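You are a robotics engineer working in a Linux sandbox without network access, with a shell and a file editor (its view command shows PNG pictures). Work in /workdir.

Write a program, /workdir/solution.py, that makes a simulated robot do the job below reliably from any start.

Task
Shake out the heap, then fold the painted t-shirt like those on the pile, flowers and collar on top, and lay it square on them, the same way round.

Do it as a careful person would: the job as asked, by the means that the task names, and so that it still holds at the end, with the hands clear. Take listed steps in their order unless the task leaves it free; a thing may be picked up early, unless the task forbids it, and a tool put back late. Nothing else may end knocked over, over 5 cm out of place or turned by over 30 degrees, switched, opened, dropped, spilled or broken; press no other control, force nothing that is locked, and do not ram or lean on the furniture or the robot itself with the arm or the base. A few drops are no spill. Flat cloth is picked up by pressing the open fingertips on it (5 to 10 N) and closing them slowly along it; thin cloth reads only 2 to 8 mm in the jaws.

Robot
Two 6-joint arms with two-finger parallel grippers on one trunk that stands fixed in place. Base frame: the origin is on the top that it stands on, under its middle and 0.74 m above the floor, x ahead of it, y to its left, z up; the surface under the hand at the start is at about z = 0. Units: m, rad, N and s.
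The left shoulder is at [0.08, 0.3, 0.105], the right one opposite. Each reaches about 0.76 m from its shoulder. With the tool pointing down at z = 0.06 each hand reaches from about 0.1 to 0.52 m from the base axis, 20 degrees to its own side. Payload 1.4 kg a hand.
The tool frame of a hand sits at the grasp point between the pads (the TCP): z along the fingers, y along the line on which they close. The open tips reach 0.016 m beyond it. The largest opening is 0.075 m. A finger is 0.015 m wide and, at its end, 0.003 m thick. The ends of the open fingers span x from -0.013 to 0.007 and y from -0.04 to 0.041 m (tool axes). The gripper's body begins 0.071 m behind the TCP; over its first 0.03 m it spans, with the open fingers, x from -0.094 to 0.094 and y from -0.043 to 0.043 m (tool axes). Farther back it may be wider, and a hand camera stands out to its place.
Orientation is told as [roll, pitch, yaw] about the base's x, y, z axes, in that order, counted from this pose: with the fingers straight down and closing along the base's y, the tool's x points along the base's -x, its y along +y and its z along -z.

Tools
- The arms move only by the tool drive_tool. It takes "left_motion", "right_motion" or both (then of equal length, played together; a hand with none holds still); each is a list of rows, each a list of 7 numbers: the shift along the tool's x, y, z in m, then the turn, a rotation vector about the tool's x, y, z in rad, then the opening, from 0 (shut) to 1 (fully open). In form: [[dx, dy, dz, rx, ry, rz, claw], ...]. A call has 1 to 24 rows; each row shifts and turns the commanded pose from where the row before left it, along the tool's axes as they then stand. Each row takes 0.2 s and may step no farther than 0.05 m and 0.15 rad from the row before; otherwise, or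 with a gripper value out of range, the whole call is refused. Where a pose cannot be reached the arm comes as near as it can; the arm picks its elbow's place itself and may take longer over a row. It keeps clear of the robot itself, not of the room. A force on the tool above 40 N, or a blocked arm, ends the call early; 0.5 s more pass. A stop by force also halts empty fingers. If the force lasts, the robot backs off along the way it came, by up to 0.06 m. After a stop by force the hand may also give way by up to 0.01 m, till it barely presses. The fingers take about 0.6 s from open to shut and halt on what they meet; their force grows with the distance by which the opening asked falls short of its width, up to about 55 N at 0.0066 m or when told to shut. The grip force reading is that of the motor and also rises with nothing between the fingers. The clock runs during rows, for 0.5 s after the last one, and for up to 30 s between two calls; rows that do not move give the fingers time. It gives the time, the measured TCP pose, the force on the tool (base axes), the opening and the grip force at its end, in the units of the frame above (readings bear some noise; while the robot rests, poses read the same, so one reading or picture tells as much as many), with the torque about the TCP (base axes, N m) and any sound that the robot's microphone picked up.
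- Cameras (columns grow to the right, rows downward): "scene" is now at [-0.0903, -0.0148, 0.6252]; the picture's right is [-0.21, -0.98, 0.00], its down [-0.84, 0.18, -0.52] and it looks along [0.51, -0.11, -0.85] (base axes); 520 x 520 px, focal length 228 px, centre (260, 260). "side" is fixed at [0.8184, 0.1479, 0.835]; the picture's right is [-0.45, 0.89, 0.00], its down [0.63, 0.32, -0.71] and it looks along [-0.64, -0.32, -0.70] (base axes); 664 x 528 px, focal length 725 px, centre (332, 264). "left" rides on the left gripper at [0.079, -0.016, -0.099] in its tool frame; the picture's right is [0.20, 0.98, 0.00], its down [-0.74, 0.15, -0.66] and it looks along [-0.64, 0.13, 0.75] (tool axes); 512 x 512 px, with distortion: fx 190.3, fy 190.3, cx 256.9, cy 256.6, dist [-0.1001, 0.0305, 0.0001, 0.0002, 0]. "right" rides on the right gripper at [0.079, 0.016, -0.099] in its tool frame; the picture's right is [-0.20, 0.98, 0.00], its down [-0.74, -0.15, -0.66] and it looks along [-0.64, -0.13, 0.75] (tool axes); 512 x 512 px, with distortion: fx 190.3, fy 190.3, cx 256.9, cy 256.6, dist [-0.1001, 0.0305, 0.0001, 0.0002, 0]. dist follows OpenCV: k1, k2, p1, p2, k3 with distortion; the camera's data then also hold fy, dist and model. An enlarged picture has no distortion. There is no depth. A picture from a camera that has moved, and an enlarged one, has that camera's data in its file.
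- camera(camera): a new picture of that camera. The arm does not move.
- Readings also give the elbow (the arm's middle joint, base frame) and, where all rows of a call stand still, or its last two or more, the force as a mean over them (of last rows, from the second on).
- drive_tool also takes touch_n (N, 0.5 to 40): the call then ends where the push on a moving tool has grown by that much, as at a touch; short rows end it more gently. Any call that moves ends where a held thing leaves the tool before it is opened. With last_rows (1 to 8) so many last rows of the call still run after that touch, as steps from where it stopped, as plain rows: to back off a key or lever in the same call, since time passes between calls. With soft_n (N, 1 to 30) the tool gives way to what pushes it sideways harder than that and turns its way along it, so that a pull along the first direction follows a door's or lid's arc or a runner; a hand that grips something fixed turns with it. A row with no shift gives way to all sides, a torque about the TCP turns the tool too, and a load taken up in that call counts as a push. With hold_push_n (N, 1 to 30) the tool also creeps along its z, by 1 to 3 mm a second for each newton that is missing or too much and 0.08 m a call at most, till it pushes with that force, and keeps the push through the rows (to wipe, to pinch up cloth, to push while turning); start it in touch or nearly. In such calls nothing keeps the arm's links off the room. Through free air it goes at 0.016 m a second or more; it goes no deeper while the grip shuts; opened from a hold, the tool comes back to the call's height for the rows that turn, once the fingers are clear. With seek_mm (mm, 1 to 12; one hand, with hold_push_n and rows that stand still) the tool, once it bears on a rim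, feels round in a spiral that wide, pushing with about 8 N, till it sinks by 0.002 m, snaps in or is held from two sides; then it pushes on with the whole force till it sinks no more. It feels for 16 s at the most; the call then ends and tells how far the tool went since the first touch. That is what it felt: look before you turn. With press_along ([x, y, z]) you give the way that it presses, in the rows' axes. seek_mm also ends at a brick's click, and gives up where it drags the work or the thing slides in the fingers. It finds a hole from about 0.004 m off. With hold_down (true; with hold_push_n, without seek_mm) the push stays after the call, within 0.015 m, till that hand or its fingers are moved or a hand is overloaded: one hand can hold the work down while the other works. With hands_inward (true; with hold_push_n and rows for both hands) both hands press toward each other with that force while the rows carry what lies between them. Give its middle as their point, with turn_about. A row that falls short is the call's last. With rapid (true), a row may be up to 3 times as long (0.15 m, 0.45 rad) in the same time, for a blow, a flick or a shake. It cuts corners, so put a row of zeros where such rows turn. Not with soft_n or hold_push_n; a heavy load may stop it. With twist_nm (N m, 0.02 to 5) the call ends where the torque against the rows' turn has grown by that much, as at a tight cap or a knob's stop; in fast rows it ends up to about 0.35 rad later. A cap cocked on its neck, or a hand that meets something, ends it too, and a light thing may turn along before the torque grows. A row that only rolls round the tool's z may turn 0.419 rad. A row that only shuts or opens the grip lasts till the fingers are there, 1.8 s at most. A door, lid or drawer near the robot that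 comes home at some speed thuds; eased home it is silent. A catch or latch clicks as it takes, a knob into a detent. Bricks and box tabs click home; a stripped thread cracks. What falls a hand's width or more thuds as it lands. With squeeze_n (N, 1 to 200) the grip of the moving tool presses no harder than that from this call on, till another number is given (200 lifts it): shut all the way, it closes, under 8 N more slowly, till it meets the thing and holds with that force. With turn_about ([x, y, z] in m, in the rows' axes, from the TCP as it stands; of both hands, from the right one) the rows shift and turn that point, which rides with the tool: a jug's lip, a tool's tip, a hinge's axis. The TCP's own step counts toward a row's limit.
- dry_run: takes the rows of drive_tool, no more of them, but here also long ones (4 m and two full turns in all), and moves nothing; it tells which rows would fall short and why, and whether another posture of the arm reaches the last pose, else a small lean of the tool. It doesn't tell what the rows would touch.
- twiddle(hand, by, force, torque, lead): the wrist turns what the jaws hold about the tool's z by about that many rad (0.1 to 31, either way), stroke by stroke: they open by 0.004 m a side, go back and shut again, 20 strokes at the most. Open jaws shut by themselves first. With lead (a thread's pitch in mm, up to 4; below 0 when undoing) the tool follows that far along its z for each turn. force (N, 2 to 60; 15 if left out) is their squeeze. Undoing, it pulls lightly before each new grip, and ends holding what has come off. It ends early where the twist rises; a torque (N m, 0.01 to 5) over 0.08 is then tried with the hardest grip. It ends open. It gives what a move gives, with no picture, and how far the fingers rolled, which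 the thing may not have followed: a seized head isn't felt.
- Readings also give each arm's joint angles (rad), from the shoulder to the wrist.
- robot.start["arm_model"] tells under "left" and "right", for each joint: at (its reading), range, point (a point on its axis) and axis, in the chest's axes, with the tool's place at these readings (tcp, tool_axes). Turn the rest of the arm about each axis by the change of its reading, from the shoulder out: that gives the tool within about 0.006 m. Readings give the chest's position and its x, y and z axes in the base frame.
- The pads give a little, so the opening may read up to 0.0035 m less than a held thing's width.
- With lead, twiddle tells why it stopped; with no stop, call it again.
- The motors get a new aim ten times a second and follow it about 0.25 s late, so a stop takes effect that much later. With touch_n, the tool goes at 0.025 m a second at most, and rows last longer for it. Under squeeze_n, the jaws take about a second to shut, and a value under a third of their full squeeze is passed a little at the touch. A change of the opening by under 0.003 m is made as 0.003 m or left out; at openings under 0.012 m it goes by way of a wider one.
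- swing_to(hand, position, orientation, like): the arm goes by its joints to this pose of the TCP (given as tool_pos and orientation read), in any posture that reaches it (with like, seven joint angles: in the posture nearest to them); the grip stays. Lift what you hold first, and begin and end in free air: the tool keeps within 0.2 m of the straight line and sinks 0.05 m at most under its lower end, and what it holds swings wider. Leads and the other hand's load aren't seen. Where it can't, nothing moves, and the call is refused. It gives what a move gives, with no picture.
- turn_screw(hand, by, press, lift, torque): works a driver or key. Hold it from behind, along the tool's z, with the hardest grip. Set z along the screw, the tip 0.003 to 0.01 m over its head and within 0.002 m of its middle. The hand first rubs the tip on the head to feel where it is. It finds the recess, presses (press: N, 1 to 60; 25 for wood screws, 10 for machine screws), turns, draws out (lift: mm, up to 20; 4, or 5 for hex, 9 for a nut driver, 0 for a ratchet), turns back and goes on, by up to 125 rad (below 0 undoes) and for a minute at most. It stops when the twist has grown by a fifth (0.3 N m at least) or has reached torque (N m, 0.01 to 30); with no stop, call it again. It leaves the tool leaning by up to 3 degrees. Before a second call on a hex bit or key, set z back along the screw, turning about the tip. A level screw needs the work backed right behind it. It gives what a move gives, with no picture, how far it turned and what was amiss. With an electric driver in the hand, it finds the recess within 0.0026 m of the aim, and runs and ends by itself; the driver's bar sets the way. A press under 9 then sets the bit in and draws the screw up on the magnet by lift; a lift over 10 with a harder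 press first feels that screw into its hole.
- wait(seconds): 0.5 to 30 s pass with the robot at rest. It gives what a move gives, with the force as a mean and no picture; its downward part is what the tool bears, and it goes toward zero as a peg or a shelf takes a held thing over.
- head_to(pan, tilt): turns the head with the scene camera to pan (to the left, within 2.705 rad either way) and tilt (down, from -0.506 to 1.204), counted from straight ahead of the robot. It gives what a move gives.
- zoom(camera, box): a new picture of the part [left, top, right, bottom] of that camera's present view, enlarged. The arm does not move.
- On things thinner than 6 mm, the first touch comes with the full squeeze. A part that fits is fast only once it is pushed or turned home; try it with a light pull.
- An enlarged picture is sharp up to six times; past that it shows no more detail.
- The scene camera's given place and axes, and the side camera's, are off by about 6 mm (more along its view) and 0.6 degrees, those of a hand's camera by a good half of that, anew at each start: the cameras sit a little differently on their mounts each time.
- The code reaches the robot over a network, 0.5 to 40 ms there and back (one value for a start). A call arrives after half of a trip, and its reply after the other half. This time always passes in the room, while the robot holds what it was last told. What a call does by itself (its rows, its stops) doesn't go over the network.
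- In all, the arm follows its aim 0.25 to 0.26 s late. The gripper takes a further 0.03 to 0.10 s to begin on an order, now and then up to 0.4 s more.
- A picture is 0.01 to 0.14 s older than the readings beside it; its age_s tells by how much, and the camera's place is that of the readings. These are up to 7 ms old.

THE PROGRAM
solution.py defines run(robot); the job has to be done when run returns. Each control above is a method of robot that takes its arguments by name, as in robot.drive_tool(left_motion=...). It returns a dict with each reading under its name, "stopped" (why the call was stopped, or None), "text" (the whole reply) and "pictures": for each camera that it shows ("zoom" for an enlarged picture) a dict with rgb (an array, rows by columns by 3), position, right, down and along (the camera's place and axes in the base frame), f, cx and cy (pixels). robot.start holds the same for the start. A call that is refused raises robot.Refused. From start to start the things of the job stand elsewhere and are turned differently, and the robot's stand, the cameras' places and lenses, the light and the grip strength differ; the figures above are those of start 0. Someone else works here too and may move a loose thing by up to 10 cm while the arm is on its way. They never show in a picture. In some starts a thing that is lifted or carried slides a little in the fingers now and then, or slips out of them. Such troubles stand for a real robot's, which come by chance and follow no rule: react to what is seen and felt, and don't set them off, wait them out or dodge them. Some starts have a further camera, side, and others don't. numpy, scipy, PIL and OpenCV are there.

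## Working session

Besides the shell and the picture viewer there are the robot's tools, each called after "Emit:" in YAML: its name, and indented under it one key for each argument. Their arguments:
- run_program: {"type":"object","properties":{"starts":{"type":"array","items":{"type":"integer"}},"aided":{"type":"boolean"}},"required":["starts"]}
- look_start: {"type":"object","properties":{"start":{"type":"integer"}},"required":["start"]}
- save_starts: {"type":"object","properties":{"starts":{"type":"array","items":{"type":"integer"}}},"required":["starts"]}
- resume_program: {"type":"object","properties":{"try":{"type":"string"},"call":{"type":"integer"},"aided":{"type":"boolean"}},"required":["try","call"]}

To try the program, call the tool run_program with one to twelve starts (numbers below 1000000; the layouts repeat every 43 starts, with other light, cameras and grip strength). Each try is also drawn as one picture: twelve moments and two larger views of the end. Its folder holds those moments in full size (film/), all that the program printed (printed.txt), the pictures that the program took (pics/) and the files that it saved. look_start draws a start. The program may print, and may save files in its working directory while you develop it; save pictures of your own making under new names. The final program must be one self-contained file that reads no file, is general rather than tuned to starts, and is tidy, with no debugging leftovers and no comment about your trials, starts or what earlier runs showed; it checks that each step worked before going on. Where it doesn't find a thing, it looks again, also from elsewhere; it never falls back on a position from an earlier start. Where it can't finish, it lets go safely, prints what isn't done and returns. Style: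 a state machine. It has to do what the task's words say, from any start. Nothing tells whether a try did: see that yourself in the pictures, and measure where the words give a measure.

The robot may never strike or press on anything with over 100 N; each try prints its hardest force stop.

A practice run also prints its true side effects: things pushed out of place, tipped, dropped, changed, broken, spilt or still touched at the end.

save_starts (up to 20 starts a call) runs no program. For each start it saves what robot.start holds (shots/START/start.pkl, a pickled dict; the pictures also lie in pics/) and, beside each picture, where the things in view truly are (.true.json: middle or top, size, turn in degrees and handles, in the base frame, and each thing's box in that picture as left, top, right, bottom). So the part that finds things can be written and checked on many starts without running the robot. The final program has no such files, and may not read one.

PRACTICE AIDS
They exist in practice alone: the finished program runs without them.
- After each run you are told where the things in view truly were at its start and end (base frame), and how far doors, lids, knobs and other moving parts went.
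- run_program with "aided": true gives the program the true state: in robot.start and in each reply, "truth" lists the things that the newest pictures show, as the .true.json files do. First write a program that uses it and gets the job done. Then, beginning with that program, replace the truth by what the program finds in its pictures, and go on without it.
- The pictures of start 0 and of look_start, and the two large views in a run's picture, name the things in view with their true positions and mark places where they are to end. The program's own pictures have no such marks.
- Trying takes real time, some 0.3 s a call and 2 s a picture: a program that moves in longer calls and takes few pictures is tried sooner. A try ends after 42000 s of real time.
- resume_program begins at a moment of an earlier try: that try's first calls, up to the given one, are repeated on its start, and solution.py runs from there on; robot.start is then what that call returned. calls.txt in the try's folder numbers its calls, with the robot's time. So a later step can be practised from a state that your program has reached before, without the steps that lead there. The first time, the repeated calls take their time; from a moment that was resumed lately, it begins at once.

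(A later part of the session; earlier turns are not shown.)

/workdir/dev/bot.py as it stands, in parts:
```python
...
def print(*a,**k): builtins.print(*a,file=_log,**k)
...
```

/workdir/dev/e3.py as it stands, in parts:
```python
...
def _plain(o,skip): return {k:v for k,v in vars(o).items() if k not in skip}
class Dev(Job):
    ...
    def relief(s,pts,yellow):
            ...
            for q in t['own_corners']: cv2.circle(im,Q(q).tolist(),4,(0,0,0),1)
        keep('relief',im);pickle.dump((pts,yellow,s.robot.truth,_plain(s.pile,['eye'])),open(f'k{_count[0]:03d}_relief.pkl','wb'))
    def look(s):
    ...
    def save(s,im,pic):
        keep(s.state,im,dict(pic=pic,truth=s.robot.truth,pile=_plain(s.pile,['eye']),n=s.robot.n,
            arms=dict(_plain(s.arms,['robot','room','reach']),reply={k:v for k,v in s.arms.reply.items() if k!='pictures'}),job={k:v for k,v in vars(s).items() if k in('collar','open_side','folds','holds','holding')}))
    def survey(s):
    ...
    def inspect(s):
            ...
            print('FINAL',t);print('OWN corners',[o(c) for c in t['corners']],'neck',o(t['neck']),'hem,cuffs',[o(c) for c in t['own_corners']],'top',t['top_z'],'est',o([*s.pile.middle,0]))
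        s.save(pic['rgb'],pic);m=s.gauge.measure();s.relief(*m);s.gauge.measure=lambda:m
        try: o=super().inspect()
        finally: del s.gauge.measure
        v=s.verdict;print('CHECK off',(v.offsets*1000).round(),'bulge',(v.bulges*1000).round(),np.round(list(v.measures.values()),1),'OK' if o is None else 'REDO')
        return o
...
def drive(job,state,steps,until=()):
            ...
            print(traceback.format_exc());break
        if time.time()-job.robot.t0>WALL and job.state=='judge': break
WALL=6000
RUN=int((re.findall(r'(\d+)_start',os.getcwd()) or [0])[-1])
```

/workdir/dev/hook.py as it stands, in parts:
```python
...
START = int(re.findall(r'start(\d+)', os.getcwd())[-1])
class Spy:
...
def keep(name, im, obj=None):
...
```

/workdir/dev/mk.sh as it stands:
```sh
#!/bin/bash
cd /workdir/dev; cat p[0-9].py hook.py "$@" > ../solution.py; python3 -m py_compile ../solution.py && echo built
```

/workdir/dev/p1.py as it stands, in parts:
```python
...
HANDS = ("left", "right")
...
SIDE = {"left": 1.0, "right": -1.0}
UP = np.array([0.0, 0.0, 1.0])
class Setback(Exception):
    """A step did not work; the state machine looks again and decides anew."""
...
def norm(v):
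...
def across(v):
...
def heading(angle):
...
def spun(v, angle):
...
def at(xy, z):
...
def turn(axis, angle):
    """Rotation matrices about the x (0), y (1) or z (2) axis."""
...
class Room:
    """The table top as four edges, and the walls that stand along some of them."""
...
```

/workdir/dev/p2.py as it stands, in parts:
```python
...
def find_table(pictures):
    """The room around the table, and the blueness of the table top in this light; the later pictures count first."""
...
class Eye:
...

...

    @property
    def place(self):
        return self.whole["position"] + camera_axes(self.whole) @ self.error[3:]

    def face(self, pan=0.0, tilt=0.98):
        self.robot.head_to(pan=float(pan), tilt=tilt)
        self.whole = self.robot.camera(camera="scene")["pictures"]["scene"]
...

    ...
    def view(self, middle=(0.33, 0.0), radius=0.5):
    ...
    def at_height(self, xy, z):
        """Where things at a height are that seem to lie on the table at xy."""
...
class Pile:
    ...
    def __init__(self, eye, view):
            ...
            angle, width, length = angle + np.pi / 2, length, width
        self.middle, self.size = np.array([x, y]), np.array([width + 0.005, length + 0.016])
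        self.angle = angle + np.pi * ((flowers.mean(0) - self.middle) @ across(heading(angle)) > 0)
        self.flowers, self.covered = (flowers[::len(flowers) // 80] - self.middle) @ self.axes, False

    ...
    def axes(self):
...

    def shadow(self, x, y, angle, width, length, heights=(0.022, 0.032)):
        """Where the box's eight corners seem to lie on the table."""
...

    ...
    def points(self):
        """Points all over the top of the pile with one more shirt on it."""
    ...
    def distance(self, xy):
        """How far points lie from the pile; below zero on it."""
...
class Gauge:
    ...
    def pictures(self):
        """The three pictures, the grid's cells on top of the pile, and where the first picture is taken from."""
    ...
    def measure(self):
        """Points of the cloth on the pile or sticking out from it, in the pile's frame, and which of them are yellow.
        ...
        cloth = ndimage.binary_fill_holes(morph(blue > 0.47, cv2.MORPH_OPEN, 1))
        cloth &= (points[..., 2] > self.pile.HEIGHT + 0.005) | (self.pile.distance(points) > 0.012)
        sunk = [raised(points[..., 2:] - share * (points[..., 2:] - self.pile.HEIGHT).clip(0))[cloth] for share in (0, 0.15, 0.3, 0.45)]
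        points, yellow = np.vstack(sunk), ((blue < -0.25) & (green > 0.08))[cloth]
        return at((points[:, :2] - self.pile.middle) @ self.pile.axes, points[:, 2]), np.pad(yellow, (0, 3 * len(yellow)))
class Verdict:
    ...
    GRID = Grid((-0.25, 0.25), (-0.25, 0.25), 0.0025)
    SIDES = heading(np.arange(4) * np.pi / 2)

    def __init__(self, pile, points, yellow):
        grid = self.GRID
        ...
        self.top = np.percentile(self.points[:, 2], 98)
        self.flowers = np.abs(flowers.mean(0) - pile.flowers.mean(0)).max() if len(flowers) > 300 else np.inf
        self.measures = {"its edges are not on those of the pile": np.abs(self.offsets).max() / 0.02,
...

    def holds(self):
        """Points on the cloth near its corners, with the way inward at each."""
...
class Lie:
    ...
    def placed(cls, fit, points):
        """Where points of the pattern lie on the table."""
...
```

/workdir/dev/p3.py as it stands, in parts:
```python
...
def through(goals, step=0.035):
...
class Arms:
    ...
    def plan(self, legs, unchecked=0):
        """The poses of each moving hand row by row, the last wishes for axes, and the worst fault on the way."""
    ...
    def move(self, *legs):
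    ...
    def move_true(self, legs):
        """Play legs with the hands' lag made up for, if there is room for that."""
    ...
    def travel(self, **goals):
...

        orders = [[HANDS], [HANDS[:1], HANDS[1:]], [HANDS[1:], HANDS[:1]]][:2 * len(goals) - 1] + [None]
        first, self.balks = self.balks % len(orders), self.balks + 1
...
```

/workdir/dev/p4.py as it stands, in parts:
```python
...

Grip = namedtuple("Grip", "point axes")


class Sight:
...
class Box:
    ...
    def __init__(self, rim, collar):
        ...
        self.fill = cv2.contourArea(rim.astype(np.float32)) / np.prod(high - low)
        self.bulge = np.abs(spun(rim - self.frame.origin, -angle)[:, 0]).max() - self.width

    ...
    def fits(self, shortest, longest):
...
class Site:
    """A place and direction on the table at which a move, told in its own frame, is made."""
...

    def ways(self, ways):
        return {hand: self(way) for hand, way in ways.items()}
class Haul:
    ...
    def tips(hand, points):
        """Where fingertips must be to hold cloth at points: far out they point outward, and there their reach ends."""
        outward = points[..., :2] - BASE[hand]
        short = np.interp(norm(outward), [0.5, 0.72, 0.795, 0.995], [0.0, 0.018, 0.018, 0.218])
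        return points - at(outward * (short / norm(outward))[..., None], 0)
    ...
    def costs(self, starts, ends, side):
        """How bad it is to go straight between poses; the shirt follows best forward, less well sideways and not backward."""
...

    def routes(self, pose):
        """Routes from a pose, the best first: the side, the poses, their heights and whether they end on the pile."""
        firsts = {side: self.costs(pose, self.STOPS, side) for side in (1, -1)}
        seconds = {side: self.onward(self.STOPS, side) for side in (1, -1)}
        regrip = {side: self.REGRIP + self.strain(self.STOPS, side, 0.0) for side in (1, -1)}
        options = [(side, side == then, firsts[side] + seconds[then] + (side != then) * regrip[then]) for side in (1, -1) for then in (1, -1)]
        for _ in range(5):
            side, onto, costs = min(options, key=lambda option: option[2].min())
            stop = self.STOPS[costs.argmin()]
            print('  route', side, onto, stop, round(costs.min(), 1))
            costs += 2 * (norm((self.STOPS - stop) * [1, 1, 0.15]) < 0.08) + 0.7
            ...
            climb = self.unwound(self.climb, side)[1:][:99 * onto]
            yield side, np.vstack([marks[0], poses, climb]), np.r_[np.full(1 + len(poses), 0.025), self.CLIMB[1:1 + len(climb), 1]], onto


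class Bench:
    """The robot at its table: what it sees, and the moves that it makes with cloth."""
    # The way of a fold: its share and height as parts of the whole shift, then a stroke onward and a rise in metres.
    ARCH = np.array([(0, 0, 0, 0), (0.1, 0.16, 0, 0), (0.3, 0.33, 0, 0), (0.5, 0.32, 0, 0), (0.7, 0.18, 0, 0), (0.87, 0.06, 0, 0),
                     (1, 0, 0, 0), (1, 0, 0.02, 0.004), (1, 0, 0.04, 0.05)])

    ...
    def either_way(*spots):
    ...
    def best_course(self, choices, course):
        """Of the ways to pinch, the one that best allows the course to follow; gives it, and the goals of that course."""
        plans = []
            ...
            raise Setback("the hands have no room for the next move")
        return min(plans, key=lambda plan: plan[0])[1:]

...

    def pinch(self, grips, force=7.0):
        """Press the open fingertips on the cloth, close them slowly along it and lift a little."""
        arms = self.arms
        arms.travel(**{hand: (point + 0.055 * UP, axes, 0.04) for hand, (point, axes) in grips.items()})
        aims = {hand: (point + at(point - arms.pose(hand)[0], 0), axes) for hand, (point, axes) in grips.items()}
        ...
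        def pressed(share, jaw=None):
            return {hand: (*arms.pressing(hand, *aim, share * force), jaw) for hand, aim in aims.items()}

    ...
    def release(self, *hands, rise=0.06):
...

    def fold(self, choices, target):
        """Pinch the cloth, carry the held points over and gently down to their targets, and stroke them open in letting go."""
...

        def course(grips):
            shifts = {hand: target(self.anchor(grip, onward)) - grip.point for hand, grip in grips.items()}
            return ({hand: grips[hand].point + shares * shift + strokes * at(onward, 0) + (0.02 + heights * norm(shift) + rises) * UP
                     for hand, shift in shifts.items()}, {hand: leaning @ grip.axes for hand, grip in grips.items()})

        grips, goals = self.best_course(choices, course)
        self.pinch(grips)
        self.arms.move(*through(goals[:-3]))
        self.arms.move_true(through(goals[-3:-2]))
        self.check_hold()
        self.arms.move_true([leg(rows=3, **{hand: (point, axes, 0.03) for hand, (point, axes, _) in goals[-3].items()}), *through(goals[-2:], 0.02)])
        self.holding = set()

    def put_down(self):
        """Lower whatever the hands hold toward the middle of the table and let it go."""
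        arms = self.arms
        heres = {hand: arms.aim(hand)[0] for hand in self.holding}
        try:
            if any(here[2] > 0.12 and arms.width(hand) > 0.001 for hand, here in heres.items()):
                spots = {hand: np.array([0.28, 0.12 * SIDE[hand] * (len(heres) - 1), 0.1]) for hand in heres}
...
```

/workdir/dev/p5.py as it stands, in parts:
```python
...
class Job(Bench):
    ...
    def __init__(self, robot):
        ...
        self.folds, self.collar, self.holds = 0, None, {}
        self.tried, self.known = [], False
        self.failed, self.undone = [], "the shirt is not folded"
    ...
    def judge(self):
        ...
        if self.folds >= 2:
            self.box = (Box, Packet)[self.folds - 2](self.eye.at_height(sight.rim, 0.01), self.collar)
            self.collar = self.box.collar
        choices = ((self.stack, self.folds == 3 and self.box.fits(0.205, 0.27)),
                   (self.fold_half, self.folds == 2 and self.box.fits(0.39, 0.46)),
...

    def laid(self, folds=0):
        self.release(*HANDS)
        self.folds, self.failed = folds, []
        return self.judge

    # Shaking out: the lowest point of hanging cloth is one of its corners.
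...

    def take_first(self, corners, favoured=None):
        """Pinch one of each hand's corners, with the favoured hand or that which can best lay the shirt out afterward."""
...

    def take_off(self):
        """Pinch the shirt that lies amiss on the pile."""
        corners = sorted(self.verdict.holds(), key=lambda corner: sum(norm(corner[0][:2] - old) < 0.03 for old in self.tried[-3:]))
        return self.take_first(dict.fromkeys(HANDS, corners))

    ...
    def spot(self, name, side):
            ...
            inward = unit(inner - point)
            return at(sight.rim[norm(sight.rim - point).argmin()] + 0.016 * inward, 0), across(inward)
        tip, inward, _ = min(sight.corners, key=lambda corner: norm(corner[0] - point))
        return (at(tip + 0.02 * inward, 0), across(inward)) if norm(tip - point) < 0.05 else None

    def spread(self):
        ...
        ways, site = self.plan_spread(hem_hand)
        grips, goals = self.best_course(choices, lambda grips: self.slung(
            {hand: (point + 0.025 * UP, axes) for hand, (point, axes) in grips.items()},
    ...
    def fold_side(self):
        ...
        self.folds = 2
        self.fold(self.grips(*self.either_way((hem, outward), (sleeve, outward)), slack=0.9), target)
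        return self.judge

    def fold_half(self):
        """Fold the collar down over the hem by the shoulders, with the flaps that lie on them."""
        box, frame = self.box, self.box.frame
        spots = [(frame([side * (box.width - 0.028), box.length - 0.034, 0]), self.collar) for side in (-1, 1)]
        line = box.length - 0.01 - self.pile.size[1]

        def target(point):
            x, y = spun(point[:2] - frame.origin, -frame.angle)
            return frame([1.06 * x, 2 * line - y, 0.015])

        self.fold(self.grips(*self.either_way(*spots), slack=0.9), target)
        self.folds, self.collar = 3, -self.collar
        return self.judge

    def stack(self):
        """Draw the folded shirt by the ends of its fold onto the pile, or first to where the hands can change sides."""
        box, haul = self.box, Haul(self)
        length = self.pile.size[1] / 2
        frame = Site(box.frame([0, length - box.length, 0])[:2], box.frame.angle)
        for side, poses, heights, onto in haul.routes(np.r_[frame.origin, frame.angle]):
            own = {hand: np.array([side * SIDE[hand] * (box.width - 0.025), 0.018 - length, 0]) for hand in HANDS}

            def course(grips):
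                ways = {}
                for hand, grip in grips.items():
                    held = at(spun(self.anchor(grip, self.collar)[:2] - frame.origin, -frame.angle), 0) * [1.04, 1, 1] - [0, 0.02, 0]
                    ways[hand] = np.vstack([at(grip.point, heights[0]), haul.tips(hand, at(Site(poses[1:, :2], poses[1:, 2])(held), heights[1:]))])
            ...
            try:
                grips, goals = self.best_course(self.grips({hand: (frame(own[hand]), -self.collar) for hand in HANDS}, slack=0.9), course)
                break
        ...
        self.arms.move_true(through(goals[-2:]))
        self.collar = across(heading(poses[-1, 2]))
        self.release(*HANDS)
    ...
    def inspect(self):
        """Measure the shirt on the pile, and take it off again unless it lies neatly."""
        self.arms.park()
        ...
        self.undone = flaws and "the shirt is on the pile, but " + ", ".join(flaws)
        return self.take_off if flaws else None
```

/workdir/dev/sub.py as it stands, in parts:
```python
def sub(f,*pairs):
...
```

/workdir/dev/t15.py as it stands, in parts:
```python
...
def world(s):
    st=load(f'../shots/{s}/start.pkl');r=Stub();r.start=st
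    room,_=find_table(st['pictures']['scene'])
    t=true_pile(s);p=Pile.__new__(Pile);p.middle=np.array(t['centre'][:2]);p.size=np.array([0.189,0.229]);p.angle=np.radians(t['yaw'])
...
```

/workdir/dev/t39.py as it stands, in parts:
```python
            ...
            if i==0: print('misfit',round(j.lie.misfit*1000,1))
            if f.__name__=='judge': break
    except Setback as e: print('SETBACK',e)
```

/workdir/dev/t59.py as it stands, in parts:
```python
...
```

```bash
cd /workdir/dev; python3 - <<'E'
from sub import *
sub('p2.py','heights=(0.022, 0.032)','heights=(0.025, 0.038)',
'''        self.middle, self.size = np.array([x, y]), np.array([width + 0.005, length + 0.016])
        self.angle = angle + np.pi * ((flowers.mean(0) - self.middle) @ across(heading(angle)) > 0)
''','''        self.angle = angle + np.pi * ((flowers.mean(0) - [x, y]) @ across(heading(angle)) > 0)
        self.middle, self.size = [x, y] + 0.004 * self.axes[:, 1], np.array([width + 0.008, length + 0.018])
''',
'''        self.flowers = np.abs(flowers.mean(0)''','''        bands = [self.rim[np.abs(self.rim[:, 1] - y) < 0.025, 0] for y in self.ENDS]
        self.flanks = np.array([np.percentile(band, [25, 75]) if len(band) else (0, 0) for band in bands])
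        self.flowers = np.abs(flowers.mean(0)''',
'''    SIDES = heading(np.arange(4) * np.pi / 2)
''','''    SIDES = heading(np.arange(4) * np.pi / 2)
    ENDS = (0.045, -0.075)
''',
'''    def holds(self):''','''    def remedy(self):
        """Where to pinch an end of the shirt that lies off to one side, and the shift that puts it right; None if that is no help."""
        end = np.abs(self.flanks.mean(1)).argmax()
        error = self.flanks[end].mean()
        if not 0.01 < abs(error) < 0.07 or self.flowers > 0.07:
            return None
        x = self.flanks[end, int(error < 0)] + 0.022 * np.sign(error)
        return at(self.pile.middle + self.pile.axes @ [x, self.ENDS[end]], self.pile.HEIGHT + 0.004), at(-error * self.pile.axes[:, 0], 0)

    def holds(self):''',
'''        cloth &= (points[..., 2] > self.pile.HEIGHT + 0.005) | (self.pile.distance(points) > 0.012)
''','''        cloth &= (points[..., 2] > self.pile.HEIGHT + 0.005) | (self.pile.distance(points) > 0.012)
        cloth &= (np.max(matches, 0) > 1.0) | (self.pile.distance(points) < 0)
''')
sub('p4.py','''    def pinch(self, grips, force=7.0):''','''    def pinch(self, grips, opening=0.04):''','''(point + 0.055 * UP, axes, 0.04) for''','''(point + 0.055 * UP, axes, opening) for''','share * force','share * self.PRESS',
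'''    # The way of a fold:''','''    PRESS = 7.0
    # The way of a fold:''',
'''then a stroke onward and a rise in metres.''','''then a share of the last stroke and a rise.''',
'''(1, 0, 0.02, 0.004), (1, 0, 0.04, 0.05)])''','''(1, 0, 0.6, 0.002), (1, 0, 1, 0.05)])''',
'''    def fold(self, choices, target):''','''    def fold(self, choices, target, stroke, opening=0.04):''','''+ strokes * at(onward, 0)''','''+ stroke * strokes * at(onward, 0)''',
'''        self.pinch(grips)
        self.arms.move(*through(goals[:-3]))''','''        self.pinch(grips, opening)
        self.arms.move(*through(goals[:-3]))''',
'''            yield side, np.vstack([marks[0], poses, climb]), np.r_[np.full(1 + len(poses), 0.025), self.CLIMB[1:1 + len(climb), 1]], onto
''','''            yield side, np.vstack([marks[0], poses, climb]), np.r_[0.025, self.heights(marks[0], poses), self.CLIMB[1:1 + len(climb), 1]], onto

    def heights(self, start, poses):
        """How high the fingertips go in poses: low, but over the pile's edge where they come near it."""
        between = np.linspace(np.vstack([start, poses[:-1]]), poses, 5).reshape(-1, 3)
        gaps = self.bench.pile.distance(Site(between[:, :2], between[:, 2])([[0.07, -0.1, 0], [-0.07, -0.1, 0]])).reshape(-1, len(poses)).min(0)
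        return np.where(np.minimum(gaps, np.r_[gaps[1:], 1]) < 0.025, 0.075, 0.025)
''')
sub('p5.py','''(Box, Packet)[self.folds - 2](self.eye.at_height(sight.rim, 0.01), self.collar)''','''(Box, Packet)[self.folds - 2](self.eye.at_height(sight.rim, 0.011 * (self.folds - 1)), self.collar)''',
'self.box.fits(0.205, 0.27)','self.box.fits(0.19, 0.27)',
'''(sleeve, outward)), slack=0.9), target)''','''(sleeve, outward)), slack=0.9), target, 0.036)''',
'''        return (at(tip + 0.02 * inward, 0), across(inward))''','''        return (at(tip + (0.02 + self.deeper) * inward, 0), across(inward))''',
'''+ 0.016 * inward, 0), across(inward)''','''+ (0.016 + self.deeper) * inward, 0), across(inward)''',
'''    def laid(self''','''    @property
    def deeper(self):
        """How much farther from its edge the cloth is pinched after failures."""
        return 0.006 * min(len(self.failed), 2)

    def laid(self''',
'''        return self.take_first(dict.fromkeys(HANDS, corners))''','''        return self.take_first(dict.fromkeys(HANDS, corners))''',
'''        self.release(*HANDS)
        return self.inspect if onto else self.judge
''','''        self.release(*HANDS)
        self.tugs = 0
        return self.inspect if onto else self.judge
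''',
'''        self.tried, self.known = [], False''','''        self.tried, self.known, self.tugs = [], False, 0''',
'''and take it off again unless it lies neatly."""''','''and unless it lies neatly, put it straight or take it off again."""''',
'''        return self.take_off if flaws else None
''','''        if not flaws:
            return None
        return self.tug if self.tugs < 3 and self.verdict.remedy() else self.take_off

    def tug(self):
        """Draw an end of the shirt that lies askew on the pile sideways into place."""
        self.tugs += 1
        point, shift = self.verdict.remedy()
        grips, cost = self.grips(*({hand: (point, self.pile.axes[:, 1])} for hand in HANDS), slack=0.9)[0]
        if cost > 12:
            raise Setback("the shirt's edge is out of reach")
        self.pinch(grips, 0.03)
        self.arms.move_true(through([dict.fromkeys(grips, (point + 1.15 * shift + rise * UP, None, None)) for rise in (0.035, 0.02)], 0.02))
        self.release(*grips)
        return self.inspect
''')
cut('p5.py','    def take_first(','    def take_off','''    def take_first(self, *rounds):
        """Pinch a corner from the first round of each hand's corners that allows it, with the hand that can best lay the shirt out."""
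        self.folds, plans = 0, {hand: self.plan_trail(hand) for hand in HANDS}
        for corners in rounds:
            for hand in sorted(HANDS, key=lambda hand: plans[hand][2] + self.room.hemmed_in[hand]):
                if self.pinch_corner(corners[hand], hand):
                    self.trail = hand, *plans[hand][:2]
                    return self.shake_out
        raise Setback("no corner of the shirt is in reach")

    def take_corner(self):
        """Pinch a corner of the shirt on the table: a far and sharp one, a new one, and if it can be told one that suits the hand."""
        sight, lie = self.sight, self.lie

        def rank(corner):
            return 2 * corner[2] - norm(corner[0] - sight.middle) + sum(norm(corner[0] - old) < 0.05 for old in self.tried[-3:])

        def suiting(hand):
            wanted = lie.placed(lie.fit, np.array(lie.SPOTS["hem" if hand == self.hem_hand else "cuff"]) * [[1, 1], [-1, 1]])
            return [corner for corner in corners if self.known and self.take_corner not in self.failed and norm(wanted - corner[0][:2]).min() < 0.06]

        corners = [(at(self.eye.at_height(point, 0.015) + (0.025 + self.deeper) * inward, 0), inward) for point, inward, _ in sorted(sight.corners, key=rank)]
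        return self.take_first({hand: suiting(hand) for hand in HANDS}, dict.fromkeys(HANDS, corners), dict.fromkeys(HANDS, [(at(sight.middle, 0), heading(0.0))]))

''')
cut('p5.py','    def fold_half(','    def stack','''    def fold_half(self):
        """Fold the collar down over the hem by the shoulders, with the flaps that lie on them.

        Cloth beyond the fingers would stay curled back, so they pinch as near the corners as both their tips allow.
        """
        box, frame = self.box, self.box.frame
        level, line = box.length - LEVEL - self.deeper, box.length - 0.01 - self.pile.size[1]
        x, y = frame.own(self.eye.at_height(self.sight.rim, 0.012)).T
        edges = np.percentile(x[np.abs(y - level + 0.01) < 0.02], [25, 75])

        def cornered(grip):
            far = int(frame.own(grip.point)[0] > edges.mean())
            inset = 0.009 + self.deeper + np.abs(spun(grip.axes[:2, 1], -frame.angle)) @ [JAW / 2, 0.0075]
            return Grip(frame([edges[far] + (1 - 2 * far) * inset, level, 0]), grip.axes)

        def target(point):
            x, y = frame.own(point)
            return frame([1.06 * x, 2 * line - y, 0.01])

        spots = [(frame([edge - 0.022 * side, level, 0]), spun(self.collar, np.array(0.25 * side))) for edge, side in zip(edges, (-1, 1))]
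        choices = self.grips(*self.either_way(*spots), slack=0.9)
        self.fold([({hand: cornered(grip) for hand, grip in grips.items()}, cost) for grips, cost in choices], target, 0.06, JAW)
        self.folds, self.collar = 3, -self.collar
        return self.judge

''')
sub('p4.py','''    def ways(self, ways):''','''    def own(self, points):
        return spun(points[..., :2] - self.origin, -self.angle)

    def ways(self, ways):''','''np.abs(spun(rim - self.frame.origin, -angle)[:, 0])''','''np.abs(self.frame.own(rim)[:, 0])''')
sub('p5.py','''at(spun(self.anchor(grip, self.collar)[:2] - frame.origin, -frame.angle), 0)''','''at(frame.own(self.anchor(grip, self.collar)), 0)''')
sub('p4.py','''[0.5, 0.72, 0.795, 0.995], [0.0, 0.018, 0.018, 0.218]''','''[0.5, 0.72, 0.791, 0.991], [0.0, 0.014, 0.014, 0.214]''')
sub('t15.py',"find_table(st['pictures']['scene'])","find_table([st['pictures']['scene']]);room.walled&=room.normals@[-1,1]<0.5;room=Room(room.normals,room.offsets,room.walled)")
E
python3 t59.py | tail -1; awk '/STATE stack/{c++} c==1' ../runs/089_start3/log.txt | head -24 | cut -c1-150
```

```text
[ -0.336  -1.684   0.295 189.201 229.527] [4.624 5.326 1.538 3.48  3.204]
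STATE stack call 186 t 332.1 wall 3034
  route 1 True [ 0.36  -0.045 -3.142] 1.4
  course 14.0 36.6 0.025 [[0.1, -0.4, 1.8], [0.5, -0.2, -0.3]]
  route 1 True [ 0.36  -0.115 -2.88 ] 2.1
  course 14.0 35.9 0.025 [[0.1, -0.4, 1.8], [0.5, -0.2, -0.3]]
  route 1 True [ 0.36  -0.045  2.88 ] 2.8
  course 14.0 37.3 0.025 [[0.1, -0.4, 1.8], [0.5, -0.2, -0.3]]
  route 1 True [ 0.43  -0.08   2.618] 3.6
  course 14.0 37.9 0.025 [[0.1, -0.4, 1.8], [0.5, -0.2, -0.3]]
  route -1 True [ 0.36  -0.045 -3.142] 3.8
  course 1.0 23.0 0.016 [[0.0, 0.2, -1.8], [0.1, -0.0, -0.4]]
  course 1.8 32.6 0.056 [[0.0, 0.2, -1.8], [-0.0, -0.1, -1.8]]
  course 1.9 40.0 0.02 [[0.0, 0.2, 1.4], [0.0, 0.2, -1.8]]
  course 4.5 35.8 0.021 [[0.2, 0.6, 1.3], [-0.1, 0.1, -0.9]]
SETBACK there is no way onto the pile
STATE recover call 186 t 332.1 wall 3041
STATE judge call 186 t 332.1 wall 3041
TRUTH [[0.431, -0.2, 0.015], [0.368, -0.237, 0.022], [0.334, -0.197, 0.017], [0.35, -0.195, 0.008]] [0.344, -0.177, 0.039] 0.24 0.074
LOOK judge  area 0.036 pile [0.558 0.184] 143
KEEP k016_judge 187
BOX [ 0.365 -0.152] -154.0 [0.184 0.205 0.918 0.004]
KEEP k017_top 
```

```bash
cd /workdir/dev; python3 - <<'E'
from sub import *
sub('p4.py','''    def routes(self, pose):
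        """Routes from a pose, the best first: the side, the poses, their heights and whether they end on the pile."""
        firsts = {side: self.costs(pose, self.STOPS, side) for side in (1, -1)}
''','''    def routes(self, pose, pinching):
        """Routes from a pose, given each side's cost to pinch: the side, the poses, their heights and whether they end on the pile."""
        firsts = {side: 0.4 * pinching[side] + self.costs(pose, self.STOPS, side) for side in (1, -1)}
''','for _ in range(5):\n            side, onto','for _ in range(9):\n            side, onto')
sub('p5.py','''        for side, poses, heights, onto in haul.routes(np.r_[frame.origin, frame.angle]):
            own = {hand: np.array([side * SIDE[hand] * (box.width - 0.025), 0.018 - length, 0]) for hand in HANDS}

''','''        choices = {side: self.grips({hand: (frame([side * SIDE[hand] * (box.width - 0.022), 0.018 + self.deeper - length, 0]), -self.collar)
                                     for hand in HANDS}, slack=0.9) for side in (1, -1)}
        for side, poses, heights, onto in haul.routes(np.r_[frame.origin, frame.angle], {side: each[0][1] for side, each in choices.items()}):
''','''self.best_course(self.grips({hand: (frame(own[hand]), -self.collar) for hand in HANDS}, slack=0.9), course)''','''self.best_course(choices[side], course)''')
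sub('e3.py','''        s.save(pic['rgb'],pic);m=s.gauge.measure();''','''        s.save(pic['rgb'],pic);G=s.gauge.pictures();s.gauge.pictures=lambda:G;m=s.gauge.measure();del s.gauge.pictures;s.G=G;''',"pickle.dump((pts,yellow,s.robot.truth,_plain(s.pile,['eye'])),","pickle.dump((pts,yellow,s.robot.truth,_plain(s.pile,['eye']),s.G),",
"v=s.verdict;print('CHECK off',","v=s.verdict;print('CHECK flanks',(v.flanks*1000).round().tolist(),'off',",
"('collar','open_side','folds','holds','holding')","('collar','folds','holds','holding','tugs')",
"job.state=='judge': break","job.state=='judge' and state.__name__ not in LATE: break","WALL=6000","WALL=6000;LATE=('fold_half','stack','inspect')")
E
cat > e5.py <<'E'
SNAP=False;WALL=4200
JAW,LEVEL=((0.04,0.032),(0.03,0.03))[START%2]
class X(Dev):
    def judge(s):
        o=super().judge()
        if s.folds>1 and o!=s.inspect: keep('top',s.eye.view(s.sight.middle,0.24 if s.folds<3 else 0.17).picture['rgb'])
        return o
def run(robot):
    job=X(Spy(robot))
    drive(job,job.survey,70)
E
./mk.sh e3.py e5.py; time python3 t39.py 089_start0/k010_judge 089_start14/k014_judge 089_start19/k011_judge 089_start21/k016_judge 089_start3/k014_judge 089_start18/k010_judge 089_start12/k007_judge 089_start23/k009_judge 088_start9/k008_judge 084_start13/k004_judge 2>&1 | grep -vE '^\s+\[|TRUTH|LOOK|STATE judge|misfit' | cut -c1-170
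```

```text
built
===== 089_start0/k010_judge
BOX [ 0.324 -0.169] -162.0 [0.195 0.226 0.929 0.003]
STATE stack
  route 1 True [ 0.325 -0.185  1.047] 8.4
  course 3.4 8.4 0.0 [[0.3, -0.3, -0.8], [0.4, -0.2, -0.5]]
  course 6.7 25.6 0.005 [[0.2, 0.4, 1.1], [-0.0, -0.1, 1.4]]
PINCH {'left': (array([ 0.223, -0.103]), array([ 0.3 , -0.3 , -0.76])), 'right': (array([ 0.366, -0.056]), array([ 0.37, -0.2 , -0.48]))}
  faults [0.03, 0.022, 0.09, 0.009] {'left': array([ 0.22, -0.1 ,  0.06]), 'right': array([ 0.37, -0.06,  0.06])}
STATE inspect
CHECK flanks [[-50.0, 120.0], [-18.0, 115.0]] off [ 33.  -5. -42. -23.] bulge [52.  5. 13.  8.] [2.1 1.3 3.3 0.4 1.5 1.4] REDO
===== 089_start14/k014_judge
BOX [ 0.367 -0.104] -145.0 [0.19  0.231 0.86  0.007]
STATE stack
  route -1 True [ 0.36  -0.115  2.88 ] 2.9
  course 0.8 21.7 0.017 [[0.0, 0.2, -1.7], [0.0, -0.0, -0.2]]
  course 1.5 10.5 0.0 [[-0.0, 0.1, -1.2], [0.0, 0.1, -1.8]]
  course 1.7 7.6 0.003 [[0.0, 0.1, 1.3], [0.1, 0.2, -1.8]]
  course 5.0 11.5 0.003 [[0.1, 0.4, 1.3], [0.0, -0.0, -0.9]]
PINCH {'left': (array([0.372, 0.018]), array([-0.04,  0.1 , -1.16])), 'right': (array([ 0.252, -0.065]), array([ 0.03,  0.1 , -1.81]))}
STATE inspect
SETBACK the shirt is not on the pile
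===== 089_start19/k011_judge
BOX [ 0.316 -0.164] -162.0 [0.186 0.214 0.92  0.019]
STATE stack
  route 1 True [ 0.29  -0.15   1.047] 7.8
  course 2.1 16.0 0.001 [[0.0, -0.0, -1.8], [-0.0, -0.3, 1.4]]
  course 2.5 22.0 0.0 [[0.2, 0.4, 1.1], [-0.0, -0.2, 1.4]]
PINCH {'left': (array([ 0.221, -0.1  ]), array([ 0.  , -0.  , -1.85])), 'right': (array([ 0.356, -0.057]), array([-0.05, -0.31,  1.42]))}
  faults [0.064, 0.037, 0.086, 0.011] {'left': array([ 0.22, -0.1 ,  0.06]), 'right': array([ 0.36, -0.06,  0.06])}
STATE inspect
SETBACK the shirt is not on the pile
===== 089_start21/k016_judge
BOX [ 0.357 -0.144] -153.0 [0.175 0.203 0.943 0.01 ]
STATE stack
  route -1 True [ 0.43  -0.115 -2.88 ] 2.1
  course 1.1 23.8 0.016 [[0.1, 0.2, -1.8], [0.1, -0.0, -0.4]]
  course 1.7 16.3 0.004 [[0.0, 0.2, -1.6], [0.0, -0.0, -1.8]]
  course 1.9 10.7 0.001 [[0.0, 0.1, 1.2], [0.0, 0.1, -1.8]]
PINCH {'left': (array([ 0.378, -0.04 ]), array([0.04, 0.1 , 1.15])), 'right': (array([ 0.261, -0.099]), array([ 0.02,  0.1 , -1.78]))}
STATE inspect
SETBACK the shirt is not on the pile
===== 089_start3/k014_judge
BOX [ 0.356 -0.149] -155.0 [0.18  0.202 0.916 0.004]
STATE stack
  route -1 True [ 0.36  -0.045 -3.142] 4.2
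  course 0.9 30.1 0.016 [[0.0, 0.2, -1.6], [0.0, -0.0, -0.4]]
  course 1.7 49.6 0.022 [[0.0, 0.2, -1.6], [0.0, -0.0, -1.8]]
  course 1.9 40.1 0.019 [[0.0, 0.2, 1.3], [0.0, 0.2, -1.8]]
  course 5.3 30.5 0.02 [[0.1, 0.5, 1.3], [0.0, -0.0, -0.9]]
  route -1 True [ 0.36  -0.115 -2.88 ] 4.9
  course 0.9 33.4 0.018 [[0.0, 0.2, -1.6], [0.0, -0.0, -0.4]]
  course 1.7 48.6 0.023 [[0.0, 0.2, -1.6], [0.0, -0.0, -1.8]]
  course 1.9 40.1 0.019 [[0.0, 0.2, 1.3], [0.0, 0.2, -1.8]]
  course 5.3 27.3 0.013 [[0.1, 0.5, 1.3], [0.0, -0.0, -0.9]]
PINCH {'left': (array([ 0.382, -0.045]), array([0.12, 0.51, 1.32])), 'right': (array([ 0.259, -0.104]), array([ 0.  , -0.  , -0.89]))}
  faults [0.012, 0.013] {'left': array([0.67, 0.22, 0.07]), 'right': array([0.55, 0.3 , 0.07])}
STATE inspect
CHECK flanks [[-57.0, 131.0], [-23.0, 52.0]] off [ 42.  22. -35. -46.] bulge [10. 30. 18. 18.] [2.3 1.1 1.9 0.3 1.4 1.3] REDO
===== 089_start18/k010_judge
BOX [ 0.283 -0.215] -154.0 [0.187 0.2   0.938 0.012]
STATE stack
  route 1 True [ 0.22  -0.22   2.094] 4.7
  course 3.3 14.9 0.0 [[0.4, 0.3, 0.6], [0.0, -0.0, 1.2]]
PINCH {'left': (array([ 0.183, -0.173]), array([0.43, 0.32, 0.6 ])), 'right': (array([ 0.311, -0.109]), array([ 0.  , -0.  ,  1.24]))}
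  faults [0.086, 0.031, 0.09, 0.007] {'left': array([ 0.18, -0.17,  0.06]), 'right': array([ 0.31, -0.11,  0.06])}
STATE inspect
CHECK flanks [[-52.0, 170.0], [-15.0, 95.0]] off [ 74.  16. -43. -34.] bulge [25. 10. 20. 15.] [3.7 1.4 1.6 0.1 1.5 1.5] REDO
===== 089_start12/k007_judge
BOX [ 0.363 -0.112] -129.0 [0.167 0.194 0.922 0.014]
STATE stack
  route -1 True [ 0.395 -0.115  2.88 ] 4.0
  course 1.6 17.6 0.011 [[0.1, 0.3, -1.7], [-0.1, 0.2, -1.0]]
  course 2.6 10.7 0.0 [[-0.1, 0.3, -1.4], [-0.0, -0.2, 1.4]]
  course 3.0 9.9 0.0 [[0.2, 0.4, 1.0], [-0.0, -0.2, 1.4]]
PINCH {'left': (array([ 0.341, -0.015]), array([-0.06,  0.31, -1.37])), 'right': (array([ 0.263, -0.11 ]), array([-0.03, -0.21,  1.43]))}
STATE inspect
CHECK flanks [[-44.0, 98.0], [-23.0, 56.0]] off [ -5. -29. -52. -36.] bulge [13. 10. 20. 18.] [2.6 2.9 1.3 0.4 1.4 0.9] REDO
===== 089_start23/k009_judge
BOX [ 0.273 -0.144] -182.0 [0.192 0.188 0.945 0.019]
STATE take_corner
SITE ['left'] [ 0.3   -0.015] -80.0 0.01 cpu 0.04
SITE ['right'] [0.3 0. ] 80.0 0.0 cpu 0.04
PINCH {'right': (array([ 0.201, -0.072]), array([ 0.  , -0.  ,  1.28]))}
STATE shake_out
PINCH {'left': (array([ 0.367, -0.075]), array([0.12, 0.18, 0.98]))}
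===== 088_start9/k008_judge
BOX [ 0.399 -0.115] -149.0 [0.205 0.218 0.938 0.038]
STATE take_corner
SITE ['left'] [ 0.285 -0.015] -90.0 0.01 cpu 0.03
SITE ['right'] [0.405 0.09 ] 130.0 0.12 cpu 0.05
PINCH {'left': (array([ 0.525, -0.086]), array([ 0.73, -0.11, -0.13]))}
STATE shake_out
PINCH {'right': (array([ 0.437, -0.227]), array([ 0. , -0. , -1.7]))}
===== 084_start13/k004_judge
BOX [ 0.208 -0.116] -190.0 [0.179 0.199 0.953 0.007]
STATE stack
  route -1 True [ 0.325  0.025 -3.142] 2.2
  course 0.9 8.8 0.0 [[-0.0, 0.1, -1.3], [0.1, 0.1, 0.7]]
  course 1.3 10.0 0.0 [[-0.1, 0.3, -1.3], [0.1, -0.2, -1.0]]
  course 2.0 6.0 0.0 [[0.0, 0.3, 1.4], [0.1, -0.1, -0.9]]
PINCH {'left': (array([ 0.289, -0.047]), array([-0.02,  0.1 , -1.34])), 'right': (array([ 0.155, -0.024]), array([0.08, 0.07, 0.71]))}
  faults [0.044, 0.088, 0.034, 0.009] {'left': array([ 0.29, -0.05,  0.06]), 'right': array([ 0.16, -0.02,  0.06])}
STATE inspect
CHECK flanks [[-55.0, 60.0], [-40.0, 61.0]] off [-11. -12. -46. -17.] bulge [18.  7. 10.  7.] [ 2.3  2.6  1.1 -0.   1.4  1.3] REDO
real	1m0.741s
user	1m11.203s
sys	0m3.162s
```

```bash
cd /workdir/dev; python3 - <<'E'
from sub import *
sub('p3.py','[:2 * len(goals) - 1] + [None]','[:2 * len(goals) - 1] + [None] * 2')
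sub('p4.py','''the one that best allows the course to follow; gives it, and the goals of that course."""''','''the one that best allows the course to follow: the cost, the grips and the course's goals."""''',
'''key=lambda plan: plan[0])[1:]''','''key=lambda plan: plan[0])''','''        grips, goals = self.best_course(choices, course)''','''        _, grips, goals = self.best_course(choices, course)''',
'''given each side's cost to pinch: the side, the poses, their heights and whether they end on the pile."""''','''the best first, given each side's cost to pinch."""''',
'''            stop = self.STOPS[costs.argmin()]
''','''            stop, cost = self.STOPS[costs.argmin()], costs.min()
''',
'''            yield side, np.vstack([marks[0], poses, climb]), np.r_[0.025, self.heights(marks[0], poses), self.CLIMB[1:1 + len(climb), 1]], onto
''','''            heights = np.r_[0.025, self.heights(marks[0], poses), self.CLIMB[1:1 + len(climb), 1]]
            yield Route(cost, side, np.vstack([marks[0], poses, climb]), heights, onto)
''','''Grip = namedtuple("Grip", "point axes")
''','''Grip = namedtuple("Grip", "point axes")
Route = namedtuple("Route", "cost side poses heights ends_on_pile")
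''')
sub('p5.py','''        grips, goals = self.best_course(choices, lambda''','''        _, grips, goals = self.best_course(choices, lambda''',
'''heading(poses[-1, 2])''','''heading(route.poses[-1, 2])''','''if onto else''','''if route.ends_on_pile else''','fits(0.19, 0.27)','fits(0.185, 0.27)')
cut('p5.py','        for side, poses, heights, onto in','        self.pinch(grips)\n        self.arms.move(*through(goals[:-3]))','''
        def course(grips):
            ways, poses, heights = {}, route.poses, route.heights
            for hand, grip in grips.items():
                held = at(frame.own(self.anchor(grip, self.collar)), 0) * [1.04, 1, 1] - [0, 0.02, 0]
                ways[hand] = np.vstack([at(grip.point, heights[0]), haul.tips(hand, at(Site(poses[1:, :2], poses[1:, 2])(held), heights[1:]))])
            return ways, {hand: turn(2, poses[:, 2] - poses[0, 2]) @ grip.axes for hand, grip in grips.items()}

        plans = []
        for route in haul.routes(np.r_[frame.origin, frame.angle], {side: each[0][1] for side, each in choices.items()}):
            if any(plan[0] < route.cost + 3 for plan in plans):
                break
            with suppress(Setback):
                cost, grips, goals = self.best_course(choices[route.side], course)
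                plans.append((route.cost + cost / 2, route, grips, goals))
        if not plans:
            raise Setback("there is no way onto the pile")
        _, route, grips, goals = min(plans, key=lambda plan: plan[0])
''')
E
sed -i "s/if f.__name__=='judge': break/if f.__name__ in('judge','inspect'): break/" t39.py
./mk.sh e3.py e5.py; time python3 t39.py 089_start3/k014_judge 089_start0/k010_judge  089_start0/k008_judge 089_start14/k012_judge 089_start19/k009_judge 089_start21/k014_judge 089_start3/k012_judge 089_start18/k008_judge 089_start12/k005_judge 089_start23/k007_judge 089_start2/k005_judge 089_start4/k011_judge 089_start4/k013_judge 089_start3/k005_judge 089_start12/k014_judge 2>&1 | grep -vE '^\s+\[|TRUTH|LOOK|STATE judge|misfit' | cut -c1-170
```

```text
built
===== 089_start3/k014_judge
BOX [ 0.356 -0.149] -155.0 [0.18  0.202 0.916 0.004]
STATE stack
  route -1 True [ 0.36  -0.045 -3.142] 4.2
  course 0.9 30.1 0.016 [[0.0, 0.2, -1.6], [0.0, -0.0, -0.4]]
  course 1.7 49.6 0.022 [[0.0, 0.2, -1.6], [0.0, -0.0, -1.8]]
  course 1.9 40.1 0.019 [[0.0, 0.2, 1.3], [0.0, 0.2, -1.8]]
  course 5.3 30.5 0.02 [[0.1, 0.5, 1.3], [0.0, -0.0, -0.9]]
  route -1 True [ 0.36  -0.115 -2.88 ] 4.9
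  course 0.9 33.4 0.018 [[0.0, 0.2, -1.6], [0.0, -0.0, -0.4]]
  course 1.7 48.6 0.023 [[0.0, 0.2, -1.6], [0.0, -0.0, -1.8]]
  course 1.9 40.1 0.019 [[0.0, 0.2, 1.3], [0.0, 0.2, -1.8]]
  course 5.3 27.3 0.013 [[0.1, 0.5, 1.3], [0.0, -0.0, -0.9]]
  route -1 True [ 0.36  -0.045  2.88 ] 5.6
  course 0.9 34.9 0.019 [[0.0, 0.2, -1.6], [0.0, -0.0, -0.4]]
  course 1.7 48.5 0.023 [[0.0, 0.2, -1.6], [0.0, -0.0, -1.8]]
  course 1.9 39.7 0.019 [[0.0, 0.2, 1.3], [0.0, 0.2, -1.8]]
  course 5.3 28.0 0.013 [[0.1, 0.5, 1.3], [0.0, -0.0, -0.9]]
  route -1 False [ 0.36  -0.045 -3.142] 5.7
  course 0.9 0.6 0.0 [[0.0, 0.2, -1.6], [0.0, -0.0, -0.4]]
  course 1.7 0.5 0.0 [[0.0, 0.2, -1.6], [0.0, -0.0, -1.8]]
  course 1.9 0.5 0.0 [[0.0, 0.2, 1.3], [0.0, 0.2, -1.8]]
  course 5.3 0.7 0.003 [[0.1, 0.5, 1.3], [0.0, -0.0, -0.9]]
  route -1 True [ 0.36 -0.15  2.88] 6.4
PINCH {'left': (array([ 0.382, -0.045]), array([ 0.01,  0.21, -1.61])), 'right': (array([ 0.259, -0.104]), array([ 0.  , -0.  , -0.36]))}
  faults [0.049, 0.087, 0.033] {'left': array([ 0.38, -0.05,  0.06]), 'right': array([ 0.26, -0.1 ,  0.06])}
SETBACK the arms have no clear way
===== 089_start0/k010_judge
BOX [ 0.324 -0.169] -162.0 [0.195 0.226 0.929 0.003]
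STATE stack
  route 1 True [ 0.325 -0.185  1.047] 8.4
  course 3.4 8.4 0.0 [[0.3, -0.3, -0.8], [0.4, -0.2, -0.5]]
  course 6.7 25.6 0.005 [[0.2, 0.4, 1.1], [-0.0, -0.1, 1.4]]
  route 1 True [ 0.255 -0.185  1.571] 9.3
PINCH {'left': (array([ 0.223, -0.103]), array([ 0.3 , -0.3 , -0.76])), 'right': (array([ 0.366, -0.056]), array([ 0.37, -0.2 , -0.48]))}
  faults [0.03, 0.022, 0.09, 0.009, 0.009] {'left': array([ 0.22, -0.1 ,  0.06]), 'right': array([ 0.37, -0.06,  0.06])}
===== 089_start0/k008_judge
BOX [ 0.283 -0.008] 16.0 [0.193 0.425 0.952 0.002]
STATE fold_half
  course 0.8 5.7 0.004 [[0.0, -0.0, -1.5], [0.1, 0.1, 0.8]]
  course 1.2 19.8 0.039 [[-0.0, 0.1, -1.5], [0.1, -0.3, -1.3]]
  course 1.4 4.4 0.0 [[0.0, -0.2, 1.6], [0.4, 0.0, 0.1]]
  course 2.0 2.6 0.004 [[0.2, -0.4, -1.0], [0.4, -0.0, -0.1]]
  course 2.5 6.7 0.019 [[0.0, 0.1, 1.3], [0.3, -0.2, -0.6]]
  course 2.9 6.4 0.014 [[0.0, 0.1, 1.3], [0.4, 0.0, 0.1]]
PINCH {'left': (array([0.16 , 0.144]), array([ 0.  , -0.21,  1.58])), 'right': (array([0.298, 0.184]), array([0.42, 0.02, 0.05]))}
===== 089_start14/k012_judge
BOX [0.281 0.055] 30.0 [0.188 0.422 0.946 0.001]
STATE fold_half
  course 3.1 12.6 0.012 [[0.0, -0.0, -1.6], [0.3, -0.4, -0.9]]
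  course 4.6 12.1 0.014 [[-0.0, 0.1, -1.4], [0.6, -0.2, -0.2]]
PINCH {'left': (array([0.245, 0.241]), array([ 0.  , -0.  , -1.61])), 'right': (array([0.143, 0.181]), array([ 0.31, -0.43, -0.91]))}
  faults [0.016, 0.012] {'left': array([ 0.48, -0.15,  0.08]), 'right': array([ 0.38, -0.22,  0.08])}
===== 089_start19/k009_judge
BOX [ 0.28  -0.011] 17.0 [0.187 0.426 0.951 0.002]
STATE fold_half
  course 0.9 4.7 0.003 [[-0.0, 0.2, -1.5], [0.1, 0.1, 0.8]]
  course 1.2 8.1 0.014 [[-0.0, 0.1, -1.4], [0.1, -0.3, -1.1]]
  course 1.5 29.3 0.009 [[-0.0, -0.2, 1.6], [0.4, 0.0, 0.1]]
  course 2.7 2.9 0.008 [[0.2, -0.4, -1.0], [0.4, -0.2, -0.4]]
  course 5.4 7.2 0.026 [[0.0, 0.1, 1.2], [0.5, -0.1, -0.1]]
PINCH {'left': (array([0.289, 0.181]), array([-0.01,  0.21, -1.55])), 'right': (array([0.16 , 0.142]), array([0.07, 0.07, 0.78]))}
===== 089_start21/k014_judge
BOX [0.303 0.02 ] 20.0 [0.191 0.426 0.914 0.013]
STATE fold_half
  course 1.0 6.5 0.003 [[0.0, 0.1, -1.7], [0.1, 0.2, 0.9]]
  course 1.3 6.5 0.007 [[-0.0, 0.1, -1.5], [0.1, -0.3, -1.2]]
  course 2.3 3.4 0.005 [[0.0, -0.2, 1.6], [0.5, 0.0, 0.0]]
  course 4.3 2.6 0.009 [[0.2, -0.3, -0.9], [0.5, -0.2, -0.5]]
  course 4.8 9.6 0.022 [[-0.0, -0.1, 1.3], [0.6, -0.0, -0.0]]
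PINCH {'left': (array([0.294, 0.21 ]), array([ 0.01,  0.1 , -1.67])), 'right': (array([0.169, 0.163]), array([0.13, 0.16, 0.88]))}
===== 089_start3/k012_judge
BOX [0.296 0.025] 21.0 [0.182 0.422 0.942 0.002]
STATE fold_half
  course 1.1 7.0 0.006 [[0.0, 0.2, -1.7], [0.1, 0.2, 0.9]]
  course 1.4 7.0 0.0 [[-0.0, 0.2, -1.5], [0.1, -0.3, -1.2]]
  course 2.5 98.6 0.054 [[0.0, -0.3, 1.7], [0.5, 0.0, 0.0]]
PINCH {'left': (array([0.29 , 0.214]), array([-0.02,  0.21, -1.49])), 'right': (array([0.183, 0.173]), array([ 0.11, -0.3 , -1.22]))}
===== 089_start18/k008_judge
BOX [ 0.262 -0.048] 13.0 [0.185 0.425 0.956 0.002]
STATE fold_half
  course 1.0 5.8 0.006 [[0.0, 0.2, -1.6], [0.1, 0.1, 0.7]]
  course 1.1 37.4 0.04 [[0.0, 0.1, -1.6], [0.1, -0.2, -1.1]]
  course 1.3 4.2 0.003 [[-0.0, -0.1, 1.4], [0.3, -0.0, -0.1]]
  course 2.0 3.4 0.0 [[0.1, -0.2, -0.9], [0.1, -0.2, 1.9]]
  course 3.7 13.9 0.005 [[0.0, -0.0, 1.2], [0.2, -0.5, -1.2]]
  course 5.0 15.7 0.024 [[0.1, 0.3, 1.3], [0.1, -0.2, -1.1]]
  course 5.3 57.0 0.015 [[0.1, 0.0, 0.0], [0.3, -0.6, -1.0]]
PINCH {'left': (array([0.159, 0.114]), array([ 0.13, -0.16, -0.87])), 'right': (array([0.282, 0.142]), array([ 0.06, -0.2 ,  1.86]))}
===== 089_start12/k005_judge
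BOX [0.277 0.049] 29.0 [0.185 0.422 0.912 0.002]
STATE fold_half
  course 2.7 7.9 0.016 [[0.0, -0.0, -1.6], [0.2, -0.5, -1.1]]
  course 4.6 6.1 0.008 [[-0.0, 0.1, -1.4], [0.6, -0.1, -0.2]]
  course 7.0 4.5 0.007 [[-0.1, -0.2, 0.9], [0.6, -0.5, -0.6]]
PINCH {'left': (array([0.246, 0.236]), array([-0.01,  0.1 , -1.43])), 'right': (array([0.143, 0.179]), array([ 0.61, -0.15, -0.21]))}
  faults [0.086, 0.105, 0.008, 0.008, 0.008] {'left': array([0.25, 0.24, 0.06]), 'right': array([0.14, 0.18, 0.06])}
===== 089_start23/k007_judge
BOX [0.264 0.003] 6.0 [0.187 0.419 0.951 0.002]
STATE fold_half
  course 1.6 5.1 0.006 [[-0.0, 0.1, -1.3], [0.2, -0.3, -0.9]]
  course 2.6 3.0 0.009 [[0.0, -0.1, 1.8], [0.5, 0.0, 0.0]]
  course 2.9 4.8 0.007 [[0.1, -0.2, -1.3], [0.4, -0.0, -0.1]]
  course 3.8 3.3 0.005 [[0.2, -0.4, -1.0], [0.5, -0.2, -0.4]]
  course 6.5 5.3 0.028 [[0.0, 0.1, 1.5], [0.5, 0.0, 0.1]]
PINCH {'left': (array([0.311, 0.186]), array([-0.03,  0.1 , -1.3 ])), 'right': (array([0.186, 0.174]), array([ 0.24, -0.35, -0.94]))}
  faults [0.08, 0.078, 0.06, 0.006, 0.006] {'left': array([0.31, 0.19, 0.06]), 'right': array([0.19, 0.17, 0.06])}
===== 089_start2/k005_judge
BOX [ 0.271 -0.023] 23.0 [0.188 0.423 0.958 0.002]
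STATE fold_half
  course 0.9 6.8 0.004 [[0.0, 0.2, -1.6], [0.0, -0.0, 0.5]]
  course 1.0 8.8 0.004 [[0.0, 0.2, -1.6], [0.0, -0.2, -1.4]]
  course 1.4 10.1 0.017 [[0.1, 0.3, 1.4], [0.0, -0.2, -1.4]]
  course 3.1 4.6 0.01 [[0.2, -0.4, -1.1], [0.3, -0.3, -0.7]]
  course 3.5 4.2 0.007 [[0.1, 0.1, 0.8], [0.5, -0.3, -0.5]]
  course 4.0 4.6 0.01 [[0.1, 0.1, 0.9], [0.3, -0.5, -1.0]]
  course 5.1 123.5 0.025 [[0.2, -0.1, -0.4], [0.3, -0.5, -1.0]]
  course 5.9 9.7 0.027 [[0.1, 0.1, 1.0], [0.4, -0.1, -0.2]]
PINCH {'left': (array([0.261, 0.168]), array([ 0.  ,  0.21, -1.59])), 'right': (array([0.137, 0.114]), array([ 0.  , -0.  ,  0.53]))}
===== 089_start4/k011_judge
STATE spread
STATE rehang
===== 089_start4/k013_judge
STATE spread
STATE rehang
===== 089_start3/k005_judge
STATE spread
STATE rehang
PINCH {'left': (array([ 0.092, -0.065]), array([ 0.07,  0.52, -1.71])), 'right': (array([0.533, 0.01 ]), array([ 0.51, -0.13, -0.23]))}
===== 089_start12/k014_judge
STATE spread
STATE rehang
real	1m30.408s
user	1m49.461s
sys	0m4.835s
```

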